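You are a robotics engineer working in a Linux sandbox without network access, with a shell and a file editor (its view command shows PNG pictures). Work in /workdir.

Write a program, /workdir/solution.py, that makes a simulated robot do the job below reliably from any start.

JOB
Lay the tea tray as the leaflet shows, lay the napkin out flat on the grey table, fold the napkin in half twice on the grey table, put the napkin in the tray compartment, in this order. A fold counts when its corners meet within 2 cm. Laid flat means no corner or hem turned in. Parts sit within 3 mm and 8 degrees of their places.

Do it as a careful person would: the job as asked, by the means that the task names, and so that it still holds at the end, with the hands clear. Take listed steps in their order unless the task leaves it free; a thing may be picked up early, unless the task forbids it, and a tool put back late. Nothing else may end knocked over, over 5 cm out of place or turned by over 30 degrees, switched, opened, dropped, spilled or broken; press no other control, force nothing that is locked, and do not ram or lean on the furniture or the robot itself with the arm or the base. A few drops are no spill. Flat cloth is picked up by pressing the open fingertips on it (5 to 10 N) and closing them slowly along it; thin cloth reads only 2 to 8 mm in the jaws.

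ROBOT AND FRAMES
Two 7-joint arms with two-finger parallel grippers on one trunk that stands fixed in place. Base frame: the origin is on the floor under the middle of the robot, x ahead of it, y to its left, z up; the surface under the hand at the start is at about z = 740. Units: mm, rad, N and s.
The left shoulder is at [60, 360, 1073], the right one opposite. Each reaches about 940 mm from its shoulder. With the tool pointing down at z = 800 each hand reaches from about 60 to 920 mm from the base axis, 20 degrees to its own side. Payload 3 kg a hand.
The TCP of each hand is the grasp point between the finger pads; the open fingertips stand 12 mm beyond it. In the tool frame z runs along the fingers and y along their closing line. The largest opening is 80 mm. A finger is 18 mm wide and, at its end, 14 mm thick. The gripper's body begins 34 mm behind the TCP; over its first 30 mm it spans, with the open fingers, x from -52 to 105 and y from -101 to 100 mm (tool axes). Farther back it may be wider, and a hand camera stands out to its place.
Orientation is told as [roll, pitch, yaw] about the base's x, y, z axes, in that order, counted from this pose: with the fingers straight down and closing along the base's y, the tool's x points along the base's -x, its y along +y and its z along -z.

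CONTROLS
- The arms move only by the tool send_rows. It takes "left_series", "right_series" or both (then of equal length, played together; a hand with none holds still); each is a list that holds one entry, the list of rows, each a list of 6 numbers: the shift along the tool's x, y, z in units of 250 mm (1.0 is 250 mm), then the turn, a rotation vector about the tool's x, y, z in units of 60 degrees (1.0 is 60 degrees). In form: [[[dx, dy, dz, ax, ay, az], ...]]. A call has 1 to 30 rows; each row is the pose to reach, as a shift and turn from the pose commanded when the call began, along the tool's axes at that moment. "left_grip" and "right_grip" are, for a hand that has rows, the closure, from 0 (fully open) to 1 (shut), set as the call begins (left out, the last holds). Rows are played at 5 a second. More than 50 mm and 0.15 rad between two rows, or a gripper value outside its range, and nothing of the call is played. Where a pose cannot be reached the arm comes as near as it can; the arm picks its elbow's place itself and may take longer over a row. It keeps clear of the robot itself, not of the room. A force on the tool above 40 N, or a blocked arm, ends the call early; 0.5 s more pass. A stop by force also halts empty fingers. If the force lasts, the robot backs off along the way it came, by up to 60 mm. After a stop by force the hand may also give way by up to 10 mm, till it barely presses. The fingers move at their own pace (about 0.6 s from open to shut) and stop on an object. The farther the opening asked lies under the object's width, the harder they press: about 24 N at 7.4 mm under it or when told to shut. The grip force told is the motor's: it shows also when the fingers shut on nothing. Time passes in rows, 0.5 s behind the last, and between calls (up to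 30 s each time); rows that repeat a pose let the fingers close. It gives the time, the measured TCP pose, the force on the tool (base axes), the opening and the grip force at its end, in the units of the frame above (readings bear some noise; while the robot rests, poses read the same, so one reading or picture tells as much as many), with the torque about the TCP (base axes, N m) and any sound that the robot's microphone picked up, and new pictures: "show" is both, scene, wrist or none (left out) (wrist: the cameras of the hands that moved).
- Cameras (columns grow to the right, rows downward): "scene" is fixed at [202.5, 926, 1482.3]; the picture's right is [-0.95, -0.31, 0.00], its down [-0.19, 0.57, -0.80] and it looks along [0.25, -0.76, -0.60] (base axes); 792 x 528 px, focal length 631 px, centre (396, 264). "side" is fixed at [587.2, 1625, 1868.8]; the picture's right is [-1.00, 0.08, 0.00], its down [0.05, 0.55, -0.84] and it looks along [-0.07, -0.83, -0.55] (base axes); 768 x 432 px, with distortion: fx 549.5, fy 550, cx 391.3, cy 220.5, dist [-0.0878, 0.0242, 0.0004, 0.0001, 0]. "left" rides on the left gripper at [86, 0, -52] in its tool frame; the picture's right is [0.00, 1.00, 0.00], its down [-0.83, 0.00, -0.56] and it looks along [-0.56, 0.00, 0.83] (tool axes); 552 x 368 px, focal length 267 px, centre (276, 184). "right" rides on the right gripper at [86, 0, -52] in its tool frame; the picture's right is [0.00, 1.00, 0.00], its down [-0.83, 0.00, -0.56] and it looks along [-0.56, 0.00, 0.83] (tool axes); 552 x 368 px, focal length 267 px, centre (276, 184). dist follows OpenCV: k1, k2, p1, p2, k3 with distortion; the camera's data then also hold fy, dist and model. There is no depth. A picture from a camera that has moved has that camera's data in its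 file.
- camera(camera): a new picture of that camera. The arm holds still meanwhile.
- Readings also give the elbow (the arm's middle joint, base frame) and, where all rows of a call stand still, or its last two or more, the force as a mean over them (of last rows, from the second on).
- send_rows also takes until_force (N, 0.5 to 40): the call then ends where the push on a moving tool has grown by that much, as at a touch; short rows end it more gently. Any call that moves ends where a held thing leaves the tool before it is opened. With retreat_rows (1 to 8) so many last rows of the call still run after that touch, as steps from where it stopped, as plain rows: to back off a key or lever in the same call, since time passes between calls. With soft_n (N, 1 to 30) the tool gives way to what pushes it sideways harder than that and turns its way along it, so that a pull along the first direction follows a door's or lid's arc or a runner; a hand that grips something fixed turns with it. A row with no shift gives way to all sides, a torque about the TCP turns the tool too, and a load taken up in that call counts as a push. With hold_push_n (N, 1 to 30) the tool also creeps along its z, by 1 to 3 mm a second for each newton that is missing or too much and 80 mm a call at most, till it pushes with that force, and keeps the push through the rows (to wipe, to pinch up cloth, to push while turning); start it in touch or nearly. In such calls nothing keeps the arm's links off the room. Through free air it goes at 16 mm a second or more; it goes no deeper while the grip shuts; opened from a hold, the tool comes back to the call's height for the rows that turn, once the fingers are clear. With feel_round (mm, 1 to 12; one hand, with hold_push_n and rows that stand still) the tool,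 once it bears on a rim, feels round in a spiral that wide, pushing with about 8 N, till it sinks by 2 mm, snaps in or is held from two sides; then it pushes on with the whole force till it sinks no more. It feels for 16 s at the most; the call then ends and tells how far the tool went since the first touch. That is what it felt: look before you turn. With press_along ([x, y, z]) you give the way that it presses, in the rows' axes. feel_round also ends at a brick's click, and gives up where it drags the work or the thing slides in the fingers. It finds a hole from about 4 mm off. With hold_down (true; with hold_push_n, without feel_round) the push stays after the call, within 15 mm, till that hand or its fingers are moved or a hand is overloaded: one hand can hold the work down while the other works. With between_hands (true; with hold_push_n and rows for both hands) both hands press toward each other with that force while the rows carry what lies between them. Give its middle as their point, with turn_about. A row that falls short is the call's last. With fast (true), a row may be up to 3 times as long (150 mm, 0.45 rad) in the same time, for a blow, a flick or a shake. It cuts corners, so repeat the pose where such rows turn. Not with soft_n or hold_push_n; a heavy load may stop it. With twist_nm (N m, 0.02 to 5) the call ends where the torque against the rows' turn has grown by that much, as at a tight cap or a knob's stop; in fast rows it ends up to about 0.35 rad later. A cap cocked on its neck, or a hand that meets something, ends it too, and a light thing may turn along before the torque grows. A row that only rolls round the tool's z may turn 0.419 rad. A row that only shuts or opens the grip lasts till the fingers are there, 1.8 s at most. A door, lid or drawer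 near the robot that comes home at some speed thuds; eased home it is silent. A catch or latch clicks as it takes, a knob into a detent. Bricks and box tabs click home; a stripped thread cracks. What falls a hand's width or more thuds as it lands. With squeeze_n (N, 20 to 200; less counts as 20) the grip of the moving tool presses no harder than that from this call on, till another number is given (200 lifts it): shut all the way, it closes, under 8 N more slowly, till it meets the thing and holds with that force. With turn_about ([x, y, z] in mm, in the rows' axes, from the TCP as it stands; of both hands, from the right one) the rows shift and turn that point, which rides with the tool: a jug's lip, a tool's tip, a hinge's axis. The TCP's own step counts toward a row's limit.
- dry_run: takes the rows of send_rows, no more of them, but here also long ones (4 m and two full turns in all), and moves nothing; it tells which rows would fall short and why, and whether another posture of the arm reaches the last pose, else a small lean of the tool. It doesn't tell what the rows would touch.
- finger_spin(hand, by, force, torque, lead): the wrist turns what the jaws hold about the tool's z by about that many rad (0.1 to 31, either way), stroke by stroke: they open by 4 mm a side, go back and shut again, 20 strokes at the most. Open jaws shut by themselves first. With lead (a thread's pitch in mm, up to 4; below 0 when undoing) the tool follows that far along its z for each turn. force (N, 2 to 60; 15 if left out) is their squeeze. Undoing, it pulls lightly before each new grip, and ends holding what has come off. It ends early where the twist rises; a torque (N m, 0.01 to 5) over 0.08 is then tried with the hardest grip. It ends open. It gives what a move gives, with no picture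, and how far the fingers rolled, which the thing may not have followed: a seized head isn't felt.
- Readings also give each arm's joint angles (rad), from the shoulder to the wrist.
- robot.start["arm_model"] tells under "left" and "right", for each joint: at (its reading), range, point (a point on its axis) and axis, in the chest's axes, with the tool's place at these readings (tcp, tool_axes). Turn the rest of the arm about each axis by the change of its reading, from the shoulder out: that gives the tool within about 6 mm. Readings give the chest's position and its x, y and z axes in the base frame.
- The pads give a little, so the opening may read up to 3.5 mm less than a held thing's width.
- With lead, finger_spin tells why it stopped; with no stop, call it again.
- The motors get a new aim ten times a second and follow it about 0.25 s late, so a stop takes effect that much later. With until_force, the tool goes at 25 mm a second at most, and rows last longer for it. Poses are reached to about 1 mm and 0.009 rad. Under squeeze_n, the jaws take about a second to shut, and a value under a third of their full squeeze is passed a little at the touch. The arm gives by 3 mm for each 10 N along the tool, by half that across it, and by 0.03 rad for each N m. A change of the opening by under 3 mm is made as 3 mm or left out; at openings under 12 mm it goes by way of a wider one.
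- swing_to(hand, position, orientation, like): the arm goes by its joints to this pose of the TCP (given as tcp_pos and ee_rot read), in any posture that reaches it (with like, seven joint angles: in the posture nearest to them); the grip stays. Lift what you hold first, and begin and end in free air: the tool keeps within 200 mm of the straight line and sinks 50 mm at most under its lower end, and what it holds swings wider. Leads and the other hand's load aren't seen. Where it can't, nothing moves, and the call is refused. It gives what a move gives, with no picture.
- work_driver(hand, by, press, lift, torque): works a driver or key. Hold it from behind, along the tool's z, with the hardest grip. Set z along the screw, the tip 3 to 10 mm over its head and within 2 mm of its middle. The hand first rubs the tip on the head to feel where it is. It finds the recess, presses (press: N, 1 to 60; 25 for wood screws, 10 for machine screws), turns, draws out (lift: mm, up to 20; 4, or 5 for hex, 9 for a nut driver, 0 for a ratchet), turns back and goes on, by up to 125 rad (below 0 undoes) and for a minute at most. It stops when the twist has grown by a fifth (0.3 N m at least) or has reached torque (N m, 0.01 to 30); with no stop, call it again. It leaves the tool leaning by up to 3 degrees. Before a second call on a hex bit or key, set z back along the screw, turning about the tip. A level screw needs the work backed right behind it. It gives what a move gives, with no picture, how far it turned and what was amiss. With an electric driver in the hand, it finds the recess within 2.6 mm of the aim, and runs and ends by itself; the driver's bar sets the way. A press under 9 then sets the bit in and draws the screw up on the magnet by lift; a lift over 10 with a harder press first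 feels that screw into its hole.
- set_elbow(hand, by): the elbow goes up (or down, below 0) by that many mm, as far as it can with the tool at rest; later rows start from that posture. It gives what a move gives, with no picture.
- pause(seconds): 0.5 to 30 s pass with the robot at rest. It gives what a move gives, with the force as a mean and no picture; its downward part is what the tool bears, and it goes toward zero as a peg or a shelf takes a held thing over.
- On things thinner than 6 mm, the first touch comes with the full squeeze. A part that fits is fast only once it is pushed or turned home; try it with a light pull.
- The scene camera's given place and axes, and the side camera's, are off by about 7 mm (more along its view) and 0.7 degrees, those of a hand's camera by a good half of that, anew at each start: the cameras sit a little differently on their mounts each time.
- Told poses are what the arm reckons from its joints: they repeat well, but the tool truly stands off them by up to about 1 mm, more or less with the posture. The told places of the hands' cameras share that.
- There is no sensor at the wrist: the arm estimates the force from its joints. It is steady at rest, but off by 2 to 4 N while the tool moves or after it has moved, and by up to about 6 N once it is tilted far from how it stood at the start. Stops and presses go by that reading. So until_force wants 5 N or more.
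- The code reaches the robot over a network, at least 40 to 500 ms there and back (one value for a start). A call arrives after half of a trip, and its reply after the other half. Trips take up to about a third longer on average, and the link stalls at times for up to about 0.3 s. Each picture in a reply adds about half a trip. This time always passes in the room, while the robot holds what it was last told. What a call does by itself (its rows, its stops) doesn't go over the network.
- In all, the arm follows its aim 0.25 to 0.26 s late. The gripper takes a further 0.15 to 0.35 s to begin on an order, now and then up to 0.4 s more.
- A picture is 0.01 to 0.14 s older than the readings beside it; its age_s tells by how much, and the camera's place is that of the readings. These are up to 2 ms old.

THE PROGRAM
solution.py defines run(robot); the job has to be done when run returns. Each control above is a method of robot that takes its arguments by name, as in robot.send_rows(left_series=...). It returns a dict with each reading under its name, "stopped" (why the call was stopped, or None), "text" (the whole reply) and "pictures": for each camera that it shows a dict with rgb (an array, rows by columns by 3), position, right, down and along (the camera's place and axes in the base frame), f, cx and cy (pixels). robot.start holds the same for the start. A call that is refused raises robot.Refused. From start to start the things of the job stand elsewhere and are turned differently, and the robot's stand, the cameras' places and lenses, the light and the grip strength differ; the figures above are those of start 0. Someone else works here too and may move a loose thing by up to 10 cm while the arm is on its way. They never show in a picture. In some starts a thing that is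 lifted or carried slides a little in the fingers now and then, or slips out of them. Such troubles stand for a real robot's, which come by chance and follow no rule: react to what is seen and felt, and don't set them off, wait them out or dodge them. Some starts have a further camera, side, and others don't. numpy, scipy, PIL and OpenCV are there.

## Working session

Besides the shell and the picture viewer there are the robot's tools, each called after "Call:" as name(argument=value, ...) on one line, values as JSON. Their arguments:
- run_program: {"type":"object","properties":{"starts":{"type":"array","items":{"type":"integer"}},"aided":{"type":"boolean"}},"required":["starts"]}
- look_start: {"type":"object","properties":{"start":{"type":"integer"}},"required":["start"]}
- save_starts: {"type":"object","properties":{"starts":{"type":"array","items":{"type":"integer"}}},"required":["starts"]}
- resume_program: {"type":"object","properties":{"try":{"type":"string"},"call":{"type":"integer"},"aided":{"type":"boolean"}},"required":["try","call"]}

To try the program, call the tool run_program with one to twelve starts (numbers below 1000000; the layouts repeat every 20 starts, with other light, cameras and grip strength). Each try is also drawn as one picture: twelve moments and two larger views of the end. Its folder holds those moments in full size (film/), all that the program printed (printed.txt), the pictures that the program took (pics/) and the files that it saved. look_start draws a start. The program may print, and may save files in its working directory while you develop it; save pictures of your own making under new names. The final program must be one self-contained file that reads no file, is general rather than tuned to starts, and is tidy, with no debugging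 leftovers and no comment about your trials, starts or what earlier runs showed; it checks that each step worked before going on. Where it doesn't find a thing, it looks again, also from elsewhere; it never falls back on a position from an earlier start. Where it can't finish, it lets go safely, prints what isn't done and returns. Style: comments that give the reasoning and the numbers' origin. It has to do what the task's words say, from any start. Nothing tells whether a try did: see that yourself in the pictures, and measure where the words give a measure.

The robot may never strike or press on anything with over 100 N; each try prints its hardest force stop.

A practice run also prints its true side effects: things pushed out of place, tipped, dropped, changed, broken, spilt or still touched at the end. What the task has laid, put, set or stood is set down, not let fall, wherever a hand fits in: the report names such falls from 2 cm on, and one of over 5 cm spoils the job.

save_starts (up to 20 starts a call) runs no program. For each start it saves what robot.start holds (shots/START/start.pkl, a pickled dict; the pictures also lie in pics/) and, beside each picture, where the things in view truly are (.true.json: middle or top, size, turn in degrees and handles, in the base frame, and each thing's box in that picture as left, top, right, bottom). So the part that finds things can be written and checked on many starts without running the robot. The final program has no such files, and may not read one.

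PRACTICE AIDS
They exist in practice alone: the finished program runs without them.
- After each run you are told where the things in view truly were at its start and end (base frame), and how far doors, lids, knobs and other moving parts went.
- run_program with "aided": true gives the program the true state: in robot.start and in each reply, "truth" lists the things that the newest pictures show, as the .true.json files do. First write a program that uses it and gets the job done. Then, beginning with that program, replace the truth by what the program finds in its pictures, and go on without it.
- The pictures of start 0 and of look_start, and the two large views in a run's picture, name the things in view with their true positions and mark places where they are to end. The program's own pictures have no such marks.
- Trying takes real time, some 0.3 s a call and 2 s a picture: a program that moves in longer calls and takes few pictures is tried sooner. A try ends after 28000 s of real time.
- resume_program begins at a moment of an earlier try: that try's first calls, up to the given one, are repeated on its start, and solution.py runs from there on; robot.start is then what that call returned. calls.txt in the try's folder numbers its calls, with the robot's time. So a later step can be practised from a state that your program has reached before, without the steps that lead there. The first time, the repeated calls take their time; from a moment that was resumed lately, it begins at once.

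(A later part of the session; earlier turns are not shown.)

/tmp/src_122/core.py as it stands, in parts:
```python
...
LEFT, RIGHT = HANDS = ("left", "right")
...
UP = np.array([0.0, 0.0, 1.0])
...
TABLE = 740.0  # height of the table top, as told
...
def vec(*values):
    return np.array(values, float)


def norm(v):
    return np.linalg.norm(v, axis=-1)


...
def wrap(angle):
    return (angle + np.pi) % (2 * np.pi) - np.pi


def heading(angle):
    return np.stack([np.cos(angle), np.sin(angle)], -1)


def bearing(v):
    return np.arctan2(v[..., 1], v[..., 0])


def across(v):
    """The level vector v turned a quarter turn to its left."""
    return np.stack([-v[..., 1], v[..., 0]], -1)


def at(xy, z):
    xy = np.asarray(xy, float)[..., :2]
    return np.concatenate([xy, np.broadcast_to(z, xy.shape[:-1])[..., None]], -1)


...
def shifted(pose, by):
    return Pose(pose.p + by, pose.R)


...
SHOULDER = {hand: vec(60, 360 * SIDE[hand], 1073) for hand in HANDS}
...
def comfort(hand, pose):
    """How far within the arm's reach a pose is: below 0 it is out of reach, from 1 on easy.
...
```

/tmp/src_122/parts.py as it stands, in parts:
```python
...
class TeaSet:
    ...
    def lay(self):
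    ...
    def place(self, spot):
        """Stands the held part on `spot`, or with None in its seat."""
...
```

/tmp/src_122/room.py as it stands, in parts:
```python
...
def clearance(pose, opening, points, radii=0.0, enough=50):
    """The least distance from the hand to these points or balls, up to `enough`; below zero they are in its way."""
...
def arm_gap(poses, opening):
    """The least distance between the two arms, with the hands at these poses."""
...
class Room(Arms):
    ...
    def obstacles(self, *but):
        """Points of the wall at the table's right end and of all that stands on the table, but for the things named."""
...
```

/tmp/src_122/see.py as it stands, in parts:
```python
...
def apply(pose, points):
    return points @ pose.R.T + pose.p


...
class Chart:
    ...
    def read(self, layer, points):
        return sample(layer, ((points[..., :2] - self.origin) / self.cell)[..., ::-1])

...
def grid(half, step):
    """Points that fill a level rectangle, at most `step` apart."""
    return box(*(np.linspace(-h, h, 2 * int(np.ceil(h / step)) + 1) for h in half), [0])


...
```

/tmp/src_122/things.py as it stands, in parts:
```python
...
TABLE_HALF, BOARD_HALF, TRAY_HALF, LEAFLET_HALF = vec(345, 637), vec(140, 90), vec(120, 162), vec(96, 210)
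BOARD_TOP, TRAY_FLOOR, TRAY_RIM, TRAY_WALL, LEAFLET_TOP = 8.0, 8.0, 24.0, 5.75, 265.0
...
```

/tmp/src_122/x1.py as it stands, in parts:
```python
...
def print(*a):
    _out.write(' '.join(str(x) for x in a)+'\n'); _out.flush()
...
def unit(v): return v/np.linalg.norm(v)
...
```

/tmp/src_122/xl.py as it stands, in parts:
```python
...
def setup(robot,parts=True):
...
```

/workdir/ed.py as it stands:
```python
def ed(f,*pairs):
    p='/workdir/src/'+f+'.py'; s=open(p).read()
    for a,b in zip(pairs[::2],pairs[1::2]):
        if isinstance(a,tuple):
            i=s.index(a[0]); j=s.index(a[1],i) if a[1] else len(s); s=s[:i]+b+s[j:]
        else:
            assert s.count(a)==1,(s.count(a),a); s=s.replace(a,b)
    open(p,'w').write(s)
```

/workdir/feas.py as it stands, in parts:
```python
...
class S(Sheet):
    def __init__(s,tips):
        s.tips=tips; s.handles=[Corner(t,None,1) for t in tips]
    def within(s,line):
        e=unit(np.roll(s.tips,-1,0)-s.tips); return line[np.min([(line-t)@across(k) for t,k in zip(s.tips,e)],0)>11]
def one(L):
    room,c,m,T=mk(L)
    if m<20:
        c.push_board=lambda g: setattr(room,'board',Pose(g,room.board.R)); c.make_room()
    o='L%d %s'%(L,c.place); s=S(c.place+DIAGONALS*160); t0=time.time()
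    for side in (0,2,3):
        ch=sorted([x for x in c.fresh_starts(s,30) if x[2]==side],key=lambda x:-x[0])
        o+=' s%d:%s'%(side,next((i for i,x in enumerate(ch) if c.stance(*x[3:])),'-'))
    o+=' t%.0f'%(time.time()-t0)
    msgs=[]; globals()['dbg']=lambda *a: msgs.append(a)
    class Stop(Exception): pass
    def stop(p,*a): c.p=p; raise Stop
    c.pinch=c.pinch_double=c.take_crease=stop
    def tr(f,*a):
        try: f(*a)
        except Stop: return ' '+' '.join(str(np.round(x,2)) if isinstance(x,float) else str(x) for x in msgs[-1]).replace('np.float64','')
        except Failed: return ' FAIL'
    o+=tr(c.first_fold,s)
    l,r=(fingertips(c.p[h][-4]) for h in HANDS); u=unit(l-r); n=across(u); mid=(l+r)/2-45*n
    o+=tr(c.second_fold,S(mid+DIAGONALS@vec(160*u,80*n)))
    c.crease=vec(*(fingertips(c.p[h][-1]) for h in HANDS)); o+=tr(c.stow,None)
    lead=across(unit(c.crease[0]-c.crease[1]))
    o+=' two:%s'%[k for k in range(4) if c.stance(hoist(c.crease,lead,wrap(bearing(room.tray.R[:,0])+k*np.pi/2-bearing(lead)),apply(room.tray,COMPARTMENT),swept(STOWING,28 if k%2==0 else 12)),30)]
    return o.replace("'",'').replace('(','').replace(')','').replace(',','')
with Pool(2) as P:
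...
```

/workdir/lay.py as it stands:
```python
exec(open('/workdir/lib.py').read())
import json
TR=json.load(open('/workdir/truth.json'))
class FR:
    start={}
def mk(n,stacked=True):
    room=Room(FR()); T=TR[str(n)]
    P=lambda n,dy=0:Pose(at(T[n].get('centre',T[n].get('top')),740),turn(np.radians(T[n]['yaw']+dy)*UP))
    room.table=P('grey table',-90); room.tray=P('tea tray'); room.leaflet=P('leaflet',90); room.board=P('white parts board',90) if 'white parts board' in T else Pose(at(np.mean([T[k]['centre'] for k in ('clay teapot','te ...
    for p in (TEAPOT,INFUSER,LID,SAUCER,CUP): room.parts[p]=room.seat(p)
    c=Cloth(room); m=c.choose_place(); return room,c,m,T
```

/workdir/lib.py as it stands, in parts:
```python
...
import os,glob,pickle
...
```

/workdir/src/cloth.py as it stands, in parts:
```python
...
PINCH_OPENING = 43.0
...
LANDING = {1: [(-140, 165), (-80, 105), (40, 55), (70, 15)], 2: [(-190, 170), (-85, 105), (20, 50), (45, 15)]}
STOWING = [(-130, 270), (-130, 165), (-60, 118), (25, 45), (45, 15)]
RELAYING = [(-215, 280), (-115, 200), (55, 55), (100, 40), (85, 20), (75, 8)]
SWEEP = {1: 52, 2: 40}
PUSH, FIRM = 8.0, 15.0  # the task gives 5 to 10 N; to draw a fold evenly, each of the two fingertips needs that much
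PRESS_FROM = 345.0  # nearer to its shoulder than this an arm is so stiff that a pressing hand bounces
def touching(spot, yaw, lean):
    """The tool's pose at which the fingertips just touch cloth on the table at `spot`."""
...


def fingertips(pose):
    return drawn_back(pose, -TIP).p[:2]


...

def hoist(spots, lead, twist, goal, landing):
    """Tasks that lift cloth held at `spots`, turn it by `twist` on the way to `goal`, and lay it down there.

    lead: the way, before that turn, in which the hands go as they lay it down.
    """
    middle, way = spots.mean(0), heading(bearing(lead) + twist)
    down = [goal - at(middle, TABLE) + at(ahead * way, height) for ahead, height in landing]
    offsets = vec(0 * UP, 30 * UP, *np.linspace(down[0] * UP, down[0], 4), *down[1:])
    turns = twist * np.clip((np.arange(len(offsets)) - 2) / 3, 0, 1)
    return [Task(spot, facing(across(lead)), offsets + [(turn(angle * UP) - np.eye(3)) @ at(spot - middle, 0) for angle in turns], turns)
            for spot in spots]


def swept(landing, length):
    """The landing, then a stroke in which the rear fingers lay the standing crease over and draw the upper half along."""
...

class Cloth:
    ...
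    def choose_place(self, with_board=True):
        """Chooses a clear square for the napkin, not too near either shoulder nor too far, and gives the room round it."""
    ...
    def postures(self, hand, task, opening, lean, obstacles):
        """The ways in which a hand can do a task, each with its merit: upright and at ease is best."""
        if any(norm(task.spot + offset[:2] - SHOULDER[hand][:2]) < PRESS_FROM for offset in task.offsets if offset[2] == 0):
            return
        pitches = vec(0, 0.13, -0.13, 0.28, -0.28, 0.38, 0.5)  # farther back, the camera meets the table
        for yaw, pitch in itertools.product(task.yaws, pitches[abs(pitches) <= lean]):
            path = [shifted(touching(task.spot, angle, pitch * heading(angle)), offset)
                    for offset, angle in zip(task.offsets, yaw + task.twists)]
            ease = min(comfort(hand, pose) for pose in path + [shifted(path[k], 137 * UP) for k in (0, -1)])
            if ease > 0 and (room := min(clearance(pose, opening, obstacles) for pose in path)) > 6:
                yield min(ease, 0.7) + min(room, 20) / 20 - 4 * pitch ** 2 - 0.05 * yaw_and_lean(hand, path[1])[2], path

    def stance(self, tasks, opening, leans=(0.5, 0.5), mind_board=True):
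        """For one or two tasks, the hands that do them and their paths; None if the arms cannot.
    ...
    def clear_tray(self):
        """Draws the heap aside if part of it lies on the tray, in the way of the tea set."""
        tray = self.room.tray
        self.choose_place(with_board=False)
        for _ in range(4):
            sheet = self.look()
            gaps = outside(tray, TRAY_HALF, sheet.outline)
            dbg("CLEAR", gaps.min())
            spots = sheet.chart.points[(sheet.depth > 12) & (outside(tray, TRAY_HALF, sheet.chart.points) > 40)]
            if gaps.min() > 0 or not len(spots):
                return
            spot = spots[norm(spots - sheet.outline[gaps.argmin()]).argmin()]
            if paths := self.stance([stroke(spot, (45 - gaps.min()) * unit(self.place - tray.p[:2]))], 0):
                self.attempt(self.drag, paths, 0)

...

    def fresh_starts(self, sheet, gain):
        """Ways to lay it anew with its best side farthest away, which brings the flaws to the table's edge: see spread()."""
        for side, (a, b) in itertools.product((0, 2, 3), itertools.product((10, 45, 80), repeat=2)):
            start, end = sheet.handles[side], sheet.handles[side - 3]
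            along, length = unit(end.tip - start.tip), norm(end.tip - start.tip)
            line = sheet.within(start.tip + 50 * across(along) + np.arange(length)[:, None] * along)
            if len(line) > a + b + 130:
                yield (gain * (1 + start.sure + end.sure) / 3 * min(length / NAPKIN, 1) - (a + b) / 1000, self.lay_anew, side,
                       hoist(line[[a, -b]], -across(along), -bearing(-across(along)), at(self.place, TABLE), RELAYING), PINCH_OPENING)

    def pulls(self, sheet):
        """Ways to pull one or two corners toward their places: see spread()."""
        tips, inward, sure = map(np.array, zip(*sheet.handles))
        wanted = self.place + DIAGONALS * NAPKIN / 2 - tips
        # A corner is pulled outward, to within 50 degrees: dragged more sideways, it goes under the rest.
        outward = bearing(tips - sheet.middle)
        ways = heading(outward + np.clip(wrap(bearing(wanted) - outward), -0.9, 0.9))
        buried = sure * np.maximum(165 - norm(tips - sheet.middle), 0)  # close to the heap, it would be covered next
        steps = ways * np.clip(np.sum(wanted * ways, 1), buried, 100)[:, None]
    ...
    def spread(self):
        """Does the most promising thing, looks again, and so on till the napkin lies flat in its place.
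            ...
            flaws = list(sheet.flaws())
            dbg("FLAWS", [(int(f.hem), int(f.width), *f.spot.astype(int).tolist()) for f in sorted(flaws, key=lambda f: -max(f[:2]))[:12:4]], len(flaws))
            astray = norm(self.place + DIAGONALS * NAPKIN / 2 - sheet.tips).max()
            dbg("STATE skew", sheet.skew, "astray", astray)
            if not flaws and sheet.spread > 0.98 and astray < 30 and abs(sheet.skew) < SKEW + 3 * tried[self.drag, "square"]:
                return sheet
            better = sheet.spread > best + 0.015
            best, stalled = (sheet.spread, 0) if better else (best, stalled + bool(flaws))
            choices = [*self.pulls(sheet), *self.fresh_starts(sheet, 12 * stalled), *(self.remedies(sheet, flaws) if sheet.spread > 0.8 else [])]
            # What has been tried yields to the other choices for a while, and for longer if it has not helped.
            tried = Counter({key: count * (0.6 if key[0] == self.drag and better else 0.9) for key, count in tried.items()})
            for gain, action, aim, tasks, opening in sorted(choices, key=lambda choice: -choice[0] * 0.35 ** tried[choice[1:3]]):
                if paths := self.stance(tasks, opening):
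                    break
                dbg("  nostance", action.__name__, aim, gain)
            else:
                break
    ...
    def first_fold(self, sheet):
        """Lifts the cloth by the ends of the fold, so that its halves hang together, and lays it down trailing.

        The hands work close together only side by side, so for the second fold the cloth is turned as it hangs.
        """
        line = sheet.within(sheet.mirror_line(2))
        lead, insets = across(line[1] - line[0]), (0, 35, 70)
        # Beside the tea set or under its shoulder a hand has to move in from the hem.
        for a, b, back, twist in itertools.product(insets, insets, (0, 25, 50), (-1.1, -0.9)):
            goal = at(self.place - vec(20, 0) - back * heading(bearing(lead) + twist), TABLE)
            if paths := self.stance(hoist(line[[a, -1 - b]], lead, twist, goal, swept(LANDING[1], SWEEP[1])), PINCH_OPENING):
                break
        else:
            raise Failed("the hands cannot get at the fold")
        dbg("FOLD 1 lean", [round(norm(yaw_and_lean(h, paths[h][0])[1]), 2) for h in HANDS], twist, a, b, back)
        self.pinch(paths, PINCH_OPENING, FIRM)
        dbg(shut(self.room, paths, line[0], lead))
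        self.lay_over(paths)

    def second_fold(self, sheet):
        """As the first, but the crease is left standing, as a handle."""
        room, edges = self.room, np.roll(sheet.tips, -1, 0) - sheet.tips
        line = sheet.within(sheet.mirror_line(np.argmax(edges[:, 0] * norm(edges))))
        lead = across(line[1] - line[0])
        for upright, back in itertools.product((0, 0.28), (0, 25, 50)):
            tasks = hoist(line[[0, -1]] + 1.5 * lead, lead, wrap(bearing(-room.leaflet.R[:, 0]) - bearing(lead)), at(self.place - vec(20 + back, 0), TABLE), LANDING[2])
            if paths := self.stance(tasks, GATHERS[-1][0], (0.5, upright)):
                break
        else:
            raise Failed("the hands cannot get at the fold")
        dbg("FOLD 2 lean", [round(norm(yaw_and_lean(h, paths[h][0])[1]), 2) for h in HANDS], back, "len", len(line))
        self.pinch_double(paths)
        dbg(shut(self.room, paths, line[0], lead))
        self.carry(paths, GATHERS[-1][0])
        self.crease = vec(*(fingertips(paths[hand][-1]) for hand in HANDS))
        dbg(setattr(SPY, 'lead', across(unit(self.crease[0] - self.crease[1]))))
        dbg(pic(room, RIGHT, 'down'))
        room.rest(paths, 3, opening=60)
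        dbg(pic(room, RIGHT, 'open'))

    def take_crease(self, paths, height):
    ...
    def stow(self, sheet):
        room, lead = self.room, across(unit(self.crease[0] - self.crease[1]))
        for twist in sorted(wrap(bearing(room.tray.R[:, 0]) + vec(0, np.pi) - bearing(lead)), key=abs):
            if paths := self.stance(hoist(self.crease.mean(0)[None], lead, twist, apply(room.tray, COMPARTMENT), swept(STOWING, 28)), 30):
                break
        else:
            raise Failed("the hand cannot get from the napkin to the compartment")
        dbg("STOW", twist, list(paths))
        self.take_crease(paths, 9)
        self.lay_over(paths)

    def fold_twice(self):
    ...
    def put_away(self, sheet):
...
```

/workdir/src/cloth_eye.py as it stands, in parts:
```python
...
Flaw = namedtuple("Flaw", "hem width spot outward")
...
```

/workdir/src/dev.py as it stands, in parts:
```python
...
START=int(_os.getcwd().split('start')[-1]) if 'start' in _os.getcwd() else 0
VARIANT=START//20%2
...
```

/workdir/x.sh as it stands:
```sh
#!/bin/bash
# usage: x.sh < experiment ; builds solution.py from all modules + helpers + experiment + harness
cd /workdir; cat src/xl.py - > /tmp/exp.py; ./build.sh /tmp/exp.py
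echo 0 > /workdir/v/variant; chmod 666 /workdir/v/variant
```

```bash
cd /workdir && cat > why.py <<'EOF'
def why(c,tasks,opening,leans=(.5,.5)):
    ob=np.vstack([c.room.obstacles("napkin"),apply(c.room.board, at(grid(BOARD_HALF, 8), BOARD_TOP))])
    for hands in itertools.permutations(HANDS,len(tasks)):
        O={}
        for h,t in zip(hands,tasks):
            O[h]=[]
            for yaw,pitch in itertools.product(t.yaws,(0,.13,-.13,.28,-.28,.38,.5)):
                if abs(pitch)>leans[HANDS.index(h)]: continue
                path=[shifted(touching(t.spot,a,pitch*heading(a)),o) for o,a in zip(t.offsets,yaw+t.twists)]
                cf=np.array([comfort(h,p) for p in path]); cl=np.array([clearance(p,opening,ob) for p in path])
                O[h].append((min(cf.min(),(cl.min()-6)/20),round(float(wrap(yaw)),1),pitch,path,cf,cl))
            b=max(O[h],key=first); print(' ',h[0],'r%d'%norm(t.spot-SHOULDER[h][:2]),'ok',[o[1:3] for o in O[h] if o[0]>0] or (b[1:3],(b[4]*10).astype(int),b[5].astype(int)))
        if len(tasks)==2:
            G=[(min(g:=[int(arm_gap({LEFT:p,RIGHT:q},opening)) for p,q in zip(a[3],b[3])]),a[1:3],b[1:3],g) for a in O[LEFT] for b in O[RIGHT] if a[0]>0 and b[0]>0]
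            print('   gap',max(G,key=first) if G else None)
EOF
cat > /tmp/t.py <<'EOF'
exec(open('/workdir/lay.py').read()); exec(open('/workdir/why.py').read())
room,c,m,T=mk(14); P=c.place
print('left'); why(c,hoist(P+vec([140,110],[-140,110]),vec(0,1),-np.pi/2,at(P,TABLE),RELAYING),43)
print('right'); why(c,hoist(P+vec([140,-110],[-140,-110]),vec(0,-1),np.pi/2,at(P,TABLE),RELAYING),43)
u=heading(np.pi/2+.47)
print('f2'); why(c,hoist(P+vec(69*u,-69*u),across(u),-.47,at(P-vec(20,0),TABLE),LANDING[2]),54,(.5,0))
room,c,m,T=mk(7); c.choose_place(False); P=c.place; room.board=shifted(room.board,vec(0,140,0))
print('f2 L7'); why(c,hoist(P+vec(69*u,-69*u),across(u),-.47,at(P-vec(20,0),TABLE),LANDING[2]),54,(.5,0.28))
EOF
python3 /tmp/t.py | sed 's/array//g; s/  */ /g; s/,//g'
```

```text
left
 l r630 ok [(0.0 0) (0.0 0.13) (0.0 -0.13) (0.0 0.28) (0.0 -0.28)]
 r r693 ok ((-3.1 -0.28) ([ 8 9 6 10 10 10 10 0 -5 -4 -3]) ([50 50 50 50 50 50 50 50 34 34 36]))
 gap None
 r r865 ok ((-3.1 0.5) ([-4 -3 -3 10 10 10 10 10 6 8 9]) ([39 50 50 50 50 50 50 50 32 32 32]))
 l r359 ok [(0.0 0) (0.0 0.13) (0.0 -0.13) (0.0 0.28) (0.0 0.38) (0.0 0.5)]
 gap None
right
 l r705 ok [(0.0 0.13) (0.0 0.28) (-3.1 0.28) (-3.1 0.38) (-3.1 0.5)]
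 r r512 ok [(0.0 0) (0.0 0.13) (0.0 -0.13) (0.0 0.28) (0.0 -0.28) (0.0 0.38) (0.0 0.5)]
 gap (19 (0.0 0.28) (0.0 -0.28) [56 53 19 100 100 100 100 100 100 100 100])
 r r729 ok ((0.0 -0.28) ([10 10 10 10 10 10 10 0 -5 -4 -3]) ([37 50 50 50 50 50 50 50 34 34 36]))
 l r478 ok [(-3.1 0) (-3.1 0.13) (-3.1 -0.13) (-3.1 0.28) (-3.1 -0.28) (-3.1 0.38) (-3.1 0.5)]
 gap None
f2
 l r477 ok [(-1.1 0) (-1.1 0.13) (-1.1 -0.13) (-1.1 0.28) (-1.1 -0.28) (-1.1 0.38) (-1.1 0.5)]
 r r669 ok [(2.0 0)]
 gap (22 (-1.1 -0.28) (2.0 0) [42 42 42 30 23 22 33 49 51])
 r r714 ok ((-1.1 0) ([ -1 -1 -1 -3 -5 -12 -7 -5 -5]) ([50 50 50 50 50 47 50 50 50]))
 l r586 ok [(-1.1 0) (-1.1 0.13) (-1.1 -0.13) (-1.1 0.28) (-1.1 -0.28) (-1.1 0.38) (-1.1 0.5)]
 gap None
f2 L7
 l r364 ok [(-1.1 0) (-1.1 0.13) (-1.1 -0.13) (-1.1 0.28) (-1.1 -0.28) (-1.1 0.38) (-1.1 0.5)]
 r r680 ok [(2.0 0) (2.0 -0.13)]
 gap (52 (-1.1 -0.28) (2.0 -0.13) [59 59 59 55 53 52 52 52 52])
 r r749 ok ((2.0 -0.28) ([ 9 10 10 6 0 -6 4 10 10]) ([50 50 50 50 50 49 50 50 50]))
 l r460 ok [(-1.1 0) (-1.1 0.13) (-1.1 -0.13) (-1.1 0.28) (-1.1 -0.28) (-1.1 0.38) (-1.1 0.5)]
 gap None
```

```bash
cd /workdir && cat > /tmp/p.py <<'EOF'
from ed import ed
ed('cloth',
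'0.28, -0.28, 0.38, 0.5)  #','0.28, -0.28, -0.36, 0.5)  #',
('STOWING = ','PUSH, FIRM'),'''STOWING = [(-135, 270), (-135, 165), (-65, 118), (20, 45), (40, 15)]
RELAYING = [(-195, 280), (-95, 200), (75, 55), (115, 40), (100, 20), (90, 8)]
SWEEP = {1: 52, 2: 40}
''',
'swept(STOWING, 28)','swept(STOWING, 26)',
('    def fresh_starts','    def pulls'),
'''    def fresh_starts(self, sheet, flaws, gain):
        """Ways to lay it anew: by its near side, turned so that the flaws come to the table's edge, or by its far side."""
        worse = np.sign(sum(flaw.spot[1] - sheet.middle[1] for flaw in flaws if flaw.hem > 7))
        for (side, twist), a, b in itertools.product(((1, 1.1 * worse), (1, 0.9 * worse), (3, 0)), (10, 60), (10, 60)):
            start, end = sheet.handles[side], sheet.handles[side - 3]
            along, length = unit(end.tip - start.tip), norm(end.tip - start.tip)
            line = sheet.within(start.tip + 50 * across(along) + np.arange(length)[:, None] * along)
            if len(line) > a + b + 130:
                yield (gain * (0.5 + abs(twist) + start.sure + end.sure) / 3.5 - (a + b) / 1000, self.lay_anew, side,
                       hoist(line[[a, -b]], -across(along), twist, at(self.place - vec(20, 0), TABLE), RELAYING), PINCH_OPENING)

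''','self.fresh_starts(sheet, 12','self.fresh_starts(sheet, flaws, 12')
s=open('/workdir/feas.py').read()
s=s.replace("for side in (0,2,3):","for side,y in ((1,99),(1,-99),(3,0)):").replace("c.fresh_starts(s,30)","c.fresh_starts(s,[Flaw(9,0,c.place+vec(0,y),0)],30)").replace("s.tips=tips;","s.tips=tips; s.middle=tips.mean(0);").replace("28 if","26 if").replace("    o+=' t%.0f'%(time.time()-t0)\n","")
open('/workdir/feas.py','w').write(s)
EOF
python3 /tmp/p.py; time python3 feas.py | sed 's/FOLD /F/g; s/ lean//g; s/ len 13.//'
```

```text
L0 [546. 128.] s1:- s1:0 s3:1 F1 [0.28 0.28] -0.9 0 0 25 F2 [0.36 0.0] 25 STOW 1.52 [right] two:[3]
L1 [540. 104.] s1:- s1:0 s3:0 F1 [0.28 0.0] -1.1 35 0 25 F2 [0.36 0.0] 0 STOW -0.33 [right] two:[]
L2 [546.  86.] s1:- s1:- s3:0 F1 [0.0 0.13] -1.1 0 0 0 F2 [0.36 0.0] 0 STOW 1.31 [right] two:[]
L3 [504. 146.] s1:- s1:2 s3:0 F1 [0.0 0.13] -1.1 0 0 50 F2 [0.36 0.0] 0 STOW 0.1 [right] two:[0]
L4 [528. 116.] s1:- s1:0 s3:- F1 [0.0 0.13] -1.1 0 0 0 F2 [0.36 0.0] 0 STOW 0.44 [right] two:[]
L5 [498. 116.] s1:- s1:2 s3:0 F1 [0.0 0.13] -1.1 0 0 50 F2 [0.36 0.0] 0 STOW -0.38 [right] two:[]
L6 [486. 122.] s1:- s1:2 s3:- F1 [0.5 0.5] -1.1 0 0 25 F2 [0.36 0.0] 0 STOW -0.0 [right] two:[]
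L7 [450. 236.] s1:- s1:- s3:- F1 [0.13 0.13] -0.9 0 0 0 FAIL FAIL two:[3]
L8 [504.  32.] s1:- s1:- s3:0 F1 [0.13 0.13] -0.9 0 0 50 F2 [0.28 0.13] 0 STOW 0.02 [right] two:[]
L9 [546. 206.] s1:- s1:0 s3:0 F1 [0.5 0.28] -0.9 0 35 25 F2 [0.36 0.0] 50 STOW -0.12 [right] two:[]
L10 [498. 110.] s1:- s1:0 s3:1 F1 [0.0 0.13] -1.1 0 0 50 F2 [0.36 0.0] 0 STOW 1.15 [left] two:[]
L11 [552. 188.] s1:- s1:0 s3:0 F1 [0.0 0.13] -1.1 0 0 50 F2 [0.13 0.28] 25 STOW -1.13 [right] two:[]
L12 [534. 260.] s1:- s1:0 s3:0 F1 [0.5 0.13] -1.1 35 0 50 FAIL STOW -2.98 [left] two:[]
L13 [480. -46.] s1:0 s1:- s3:0 F1 [0.28 0.13] -1.1 0 0 50 F2 [0.36 0.0] 0 STOW 0.14 [right] two:[]
L14 [540. 134.] s1:- s1:0 s3:0 F1 [0.0 0.13] -1.1 0 0 0 F2 [0.36 0.0] 0 STOW 0.7 [right] two:[]
L15 [564. 176.] s1:- s1:1 s3:0 F1 [0.28 0.13] -0.9 0 35 50 F2 [0.36 0.0] 50 STOW 0.54 [right] two:[]
L16 [480.  38.] s1:- s1:0 s3:0 F1 [0.0 0.13] -1.1 0 0 0 F2 [0.28 0.0] 0 STOW -1.45 [right] two:[3]
L17 [462.   8.] s1:0 s1:0 s3:0 F1 [0.13 0.0] -1.1 0 0 0 F2 [0.28 0.0] 0 STOW -1.34 [right] two:[3]
L18 [540.  80.] s1:- s1:1 s3:0 F1 [0.0 0.13] -1.1 0 0 0 F2 [0.36 0.0] 0 STOW -0.4 [right] two:[]
L19 [528. 164.] s1:- s1:0 s3:0 F1 [0.28 0.28] -0.9 0 0 50 F2 [0.36 0.0] 0 STOW -0.31 [right] two:[]
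real	2m32.519s
user	4m22.703s
sys	0m20.244s
```

```bash
cd /workdir && cat > /tmp/p.py <<'EOF'
from ed import ed
ed('cloth',
'''def fingertips(pose):''','''def hovering(hand, point, yaw, lean):
    """The same raised by the point's z; the higher it is, the more the hand may lean to stay within reach."""
    outward = unit((point - SHOULDER[hand])[:2])
    poses = [shifted(touching(point, yaw, lean + more * outward), point[2] * UP)
             for more in (0, -0.15, 0.15, -0.3, 0.3, -0.45) if abs(more) <= abs(point[2]) / 300]
    return next((pose for pose in poses if comfort(hand, pose) > 0.15), poses[0])


def fingertips(pose):''',
'''            path = [shifted(touching(task.spot, angle, pitch * heading(angle)), offset)
''','''            path = [hovering(hand, at(task.spot, 0) + offset, angle, pitch * heading(angle))
''',
'def hoist(spots, lead, twist, goal, landing):','def hoist(spots, lead, twist, goal, landing, rise=165):',
'np.linspace(down[0] * UP, down[0], 4)','np.linspace(rise * UP, down[0], 4)',
'swept(STOWING, 26))','swept(STOWING, 26), STOWING[0][1])',
'RELAYING = [(-195, 280), (-95, 200), (75, 55), (115, 40), (100, 20), (90, 8)]','RELAYING = [(-195, 280), (-100, 200), (60, 55), (100, 40), (85, 20), (75, 8)]',
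('    def fresh_starts','    def pulls'),
'''    def fresh_starts(self, sheet, flaws, gain):
        """Ways to lay it anew, held by a good side and turned so that the flaws come to the table's edge: see spread()."""
        worse = np.sign(sum(flaw.spot[1] - sheet.middle[1] for flaw in flaws if flaw.hem > 7))
        for (side, twist), a, b in itertools.product(((0, -1.5), (2, 1.5), (1, -1.1), (1, 1.1), (3, 0)), (10, 60), (10, 60)):
            start, end = sheet.handles[side], sheet.handles[side - 3]
            along, length = unit(end.tip - start.tip), norm(end.tip - start.tip)
            line = sheet.within(start.tip + 55 * across(along) + np.arange(length)[:, None] * along)
            if len(line) > a + b + 130:
                yield (gain * (2 + worse * twist + start.sure + end.sure) / 5 - (a + b) / 1000, self.lay_anew, (side, twist),
                       hoist(line[[a, -b]], -across(along), twist, at(self.place - vec(20, 0), TABLE), RELAYING, 100), PINCH_OPENING)

''',
('        for a, b, back, twist in','                break'),
'''        for a, b, twist, back in itertools.product(insets, insets, (-1.1, -0.9), (40, 15, 60)):
            # A little nearer than its place, or its far end would meet the leaflet, but not under the left shoulder.
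            goal = vec(max(self.place[0] - 20, 455), self.place[1] - back, TABLE)
            if paths := self.stance(hoist(line[[a, -1 - b]], lead, twist, goal, swept(LANDING[1], SWEEP[1])), PINCH_OPENING):
''',
('        for upright, back in','            if paths'),
'''        for upright, aside, back in itertools.product((0, 0.28), (50, 0), (20, 50)):
            goal = vec(max(self.place[0] - back, 440), self.place[1] - np.clip(self.place[1], -aside, aside), TABLE)
            tasks = hoist(line[[0, -1]] + 1.5 * lead, lead, wrap(bearing(-room.leaflet.R[:, 0]) - bearing(lead)), goal, LANDING[2])
''')
s=open('/workdir/feas.py').read()
s=s.replace("for side,y in ((1,99),(1,-99),(3,0)):","for side in ((0,-1.5),(2,1.5),(1,-1.1),(1,1.1),(3,0)):").replace("vec(0,y)","vec(0,9)").replace("' s%d:%s'%(side,","' %s'%(").replace("(l+r)/2-45*n","(l+r)/2-40*n")
i=s.index("    o+=' two"); j=s.index("    return o.rep"); s=s[:i]+s[j:]
open('/workdir/feas.py','w').write(s)
EOF
python3 /tmp/p.py; time python3 feas.py | sed 's/FOLD /F/g; s/ lean//g; s/ len 13.//'
```

```text
L0 [546. 128.] - - 0 - 0 F1 [0.5 0.28] -1.1 0 0 40 F2 [0.36 0.0] 20 STOW 1.52 [right]
L1 [540. 104.] - 1 0 - 0 F1 [0.5 0.28] -1.1 0 0 40 F2 [0.36 0.0] 20 STOW -0.33 [right]
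L2 [546.  86.] - 0 0 - 0 F1 [0.13 0.13] -1.1 0 0 40 F2 [0.36 0.0] 20 STOW 1.31 [right]
L3 [504. 146.] - 0 0 - 0 F1 [0.0 0.13] -1.1 0 0 40 F2 [0.36 0.0] 20 STOW 0.1 [right]
L4 [528. 116.] - 0 0 - 0 F1 [0.0 0.13] -1.1 0 0 40 F2 [0.36 0.0] 20 STOW 0.44 [right]
L5 [498. 116.] - 0 0 0 0 F1 [0.13 0.0] -1.1 0 0 40 F2 [0.36 0.0] 20 STOW -0.38 [right]
L6 [486. 122.] - - 2 - 0 F1 [0.5 0.5] -1.1 0 0 40 F2 [0.36 0.0] 20 STOW -0.0 [right]
L7 [450. 236.] - - - - 0 F1 [0.28 0.13] -1.1 0 0 40 F2 [0.36 0.0] 20 STOW -0.07 [right]
L8 [504.  32.] 3 - 1 1 0 F1 [0.28 0.13] -1.1 0 0 40 F2 [0.36 0.0] 20 STOW 0.02 [right]
L9 [546. 206.] - - 0 - 0 F1 [0.5 0.28] -1.1 0 0 40 F2 [0.36 0.0] 20 STOW -0.12 [right]
L10 [498. 110.] - 0 0 0 0 F1 [0.13 0.0] -1.1 0 0 40 F2 [0.36 0.0] 20 STOW 1.15 [left]
L11 [552. 188.] - 0 0 - 0 F1 [0.13 0.13] -1.1 0 0 40 F2 [0.36 0.0] 20 STOW -1.13 [right]
L12 [534. 260.] - - 0 - 0 F1 [0.5 0.28] -0.9 0 0 60 F2 [0.36 0.0] 20 STOW -1.03 [right]
L13 [480. -46.] 2 - 0 0 0 F1 [0.0 0.13] -1.1 0 0 40 F2 [0.36 0.0] 20 STOW 0.14 [right]
L14 [540. 134.] - 0 0 - 0 F1 [0.0 0.13] -1.1 0 0 40 F2 [0.36 0.0] 20 STOW 0.7 [right]
L15 [564. 176.] - - 0 - 0 F1 [0.5 0.13] -1.1 0 0 40 F2 [0.36 0.0] 20 STOW 0.54 [right]
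L16 [480.  38.] - 1 0 0 0 F1 [0.0 0.0] -1.1 0 0 40 F2 [0.28 0.0] 20 STOW -1.45 [right]
L17 [462.   8.] - - 0 0 0 F1 [0.0 0.0] -1.1 0 0 40 F2 [0.28 0.0] 20 STOW -1.34 [right]
L18 [540.  80.] - 0 0 0 0 F1 [0.0 0.13] -1.1 0 0 40 F2 [0.36 0.0] 20 STOW -0.4 [right]
L19 [528. 164.] - - 0 - 0 F1 [0.5 0.28] -1.1 0 0 40 F2 [0.36 0.0] 20 STOW -0.31 [right]
real	2m56.653s
user	5m10.481s
sys	0m22.149s
```

```bash
cd /workdir && cat > /tmp/p.py <<'EOF'
from ed import ed
ed('cloth',
'''for z in (30, height, height)] for hand, path in paths.items()}, step=20)''','''for z in (85, 85, 30, height, height)] for hand, path in paths.items()}, step=20, opening=TAKE[0])''',
'self.take_crease(paths, 9)','self.take_crease(paths, TAKE[1])',
'SWEEP = {1: 52, 2: 40}','SWEEP, TAKE = {1: 52, 2: 40}, (50, 11)')
EOF
python3 /tmp/p.py; cat > /tmp/e9.py <<'EOF'
def run(robot):
    global TAKE
    room,c=setup(robot,True)
    TAKE=[(46,11),(64,11)][VARIANT]; SWEEP[1]=[50,60][START%20>13]
    force={2:(2,1.5),4:(1,-1.1),14:(2,1.5),17:(1,1.1)}.get(START%20) if VARIANT else None
    fs=c.fresh_starts; done=[]
    def fresh(sheet,flaws,gain):
        go=force and not done and sheet.spread>0.75
        if go: done.append(1)
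        for x in fs(sheet,flaws,gain): yield (x[0]+5000*bool(go and x[2]==force),*x[1:])
    c.fresh_starts=fresh
    c.put_away(c.fold_twice())
EOF
./x.sh < /tmp/e9.py; python3 mock.py 061_24 | tail -5; grep -E "^DO|FOLD|STOW|FAILED" /tmp/m_start24/out.txt | cut -c1-100 | head -20
```

```text
2093 solution.py
  File "/workdir/solution.py", line 1372, in __init__
    raise Failed("the napkin is not to be seen")
Failed: the napkin is not to be seen


DO drag (0, 1) 572.6 ['left', 'right'] [([538.0, 117.0], [73.0, 69.0]), ([430.0, 41.0], [-71.0, 71.0
DO drag (2, 3) 590.3 ['left', 'right'] [([429.0, 41.0], [-49.0, -81.0]), ([546.0, -35.0], [85.0, -53
DO drag (1, 3) 446.3 ['left', 'right'] [([430.0, 41.0], [-70.0, 72.0]), ([623.0, 21.0], [48.0, -61.0
DO drag (1,) 409.5 ['left'] [([539.0, 117.0], [-72.0, 70.0])]
DO drag (0, 2) 341.3 ['left', 'right'] [([471.0, 105.0], [36.0, 93.0]), ([377.0, -36.0], [-0.0, -0.0
DO drag (1, 2) 120.2 ['left', 'right'] [([415.0, 117.0], [-29.0, 96.0]), ([379.0, -38.0], [-0.0, -0.
DO lay_anew (1, -1.1) 5000.0 ['left', 'right'] [([433.0, 195.0], [145.0, 35.0]), ([422.0, -26.0], [-
DO drag ('pleat', np.int64(1), 1) 46.5 ['left', 'right'] [([520.0, 258.0], [1.0, 25.0]), ([525.0, 34
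```

```bash
cd /workdir; cat /tmp/e9.py; cat x.sh; cat build.sh; wc -l src/*.py
```

```text
def run(robot):
    global TAKE
    room,c=setup(robot,True)
    TAKE=[(46,11),(64,11)][VARIANT]; SWEEP[1]=[50,60][START%20>13]
    force={2:(2,1.5),4:(1,-1.1),14:(2,1.5),17:(1,1.1)}.get(START%20) if VARIANT else None
    fs=c.fresh_starts; done=[]
    def fresh(sheet,flaws,gain):
        go=force and not done and sheet.spread>0.75
        if go: done.append(1)
        for x in fs(sheet,flaws,gain): yield (x[0]+5000*bool(go and x[2]==force),*x[1:])
    c.fresh_starts=fresh
    c.put_away(c.fold_twice())
#!/bin/bash
# usage: x.sh < experiment ; builds solution.py from all modules + helpers + experiment + harness
cd /workdir; cat src/xl.py - > /tmp/exp.py; ./build.sh /tmp/exp.py
echo 0 > /workdir/v/variant; chmod 666 /workdir/v/variant
#!/bin/bash
# build.sh [jobfile] : dev build with harness
cd /workdir; F=""; for m in core see things room parts cloth_eye cloth; do [ -f src/$m.py ] && F="$F src/$m.py"; done
cat $F ${1:-src/job.py} src/dev.py > solution.py && python3 -m py_compile solution.py && wc -l solution.py
   509 src/cloth.py
   118 src/cloth_eye.py
   213 src/core.py
    84 src/dev.py
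    21 src/job.py
   281 src/parts.py
   280 src/room.py
   328 src/see.py
   241 src/things.py
    23 src/x0.py
    84 src/x1.py
    27 src/xl.py
  2209 total
```

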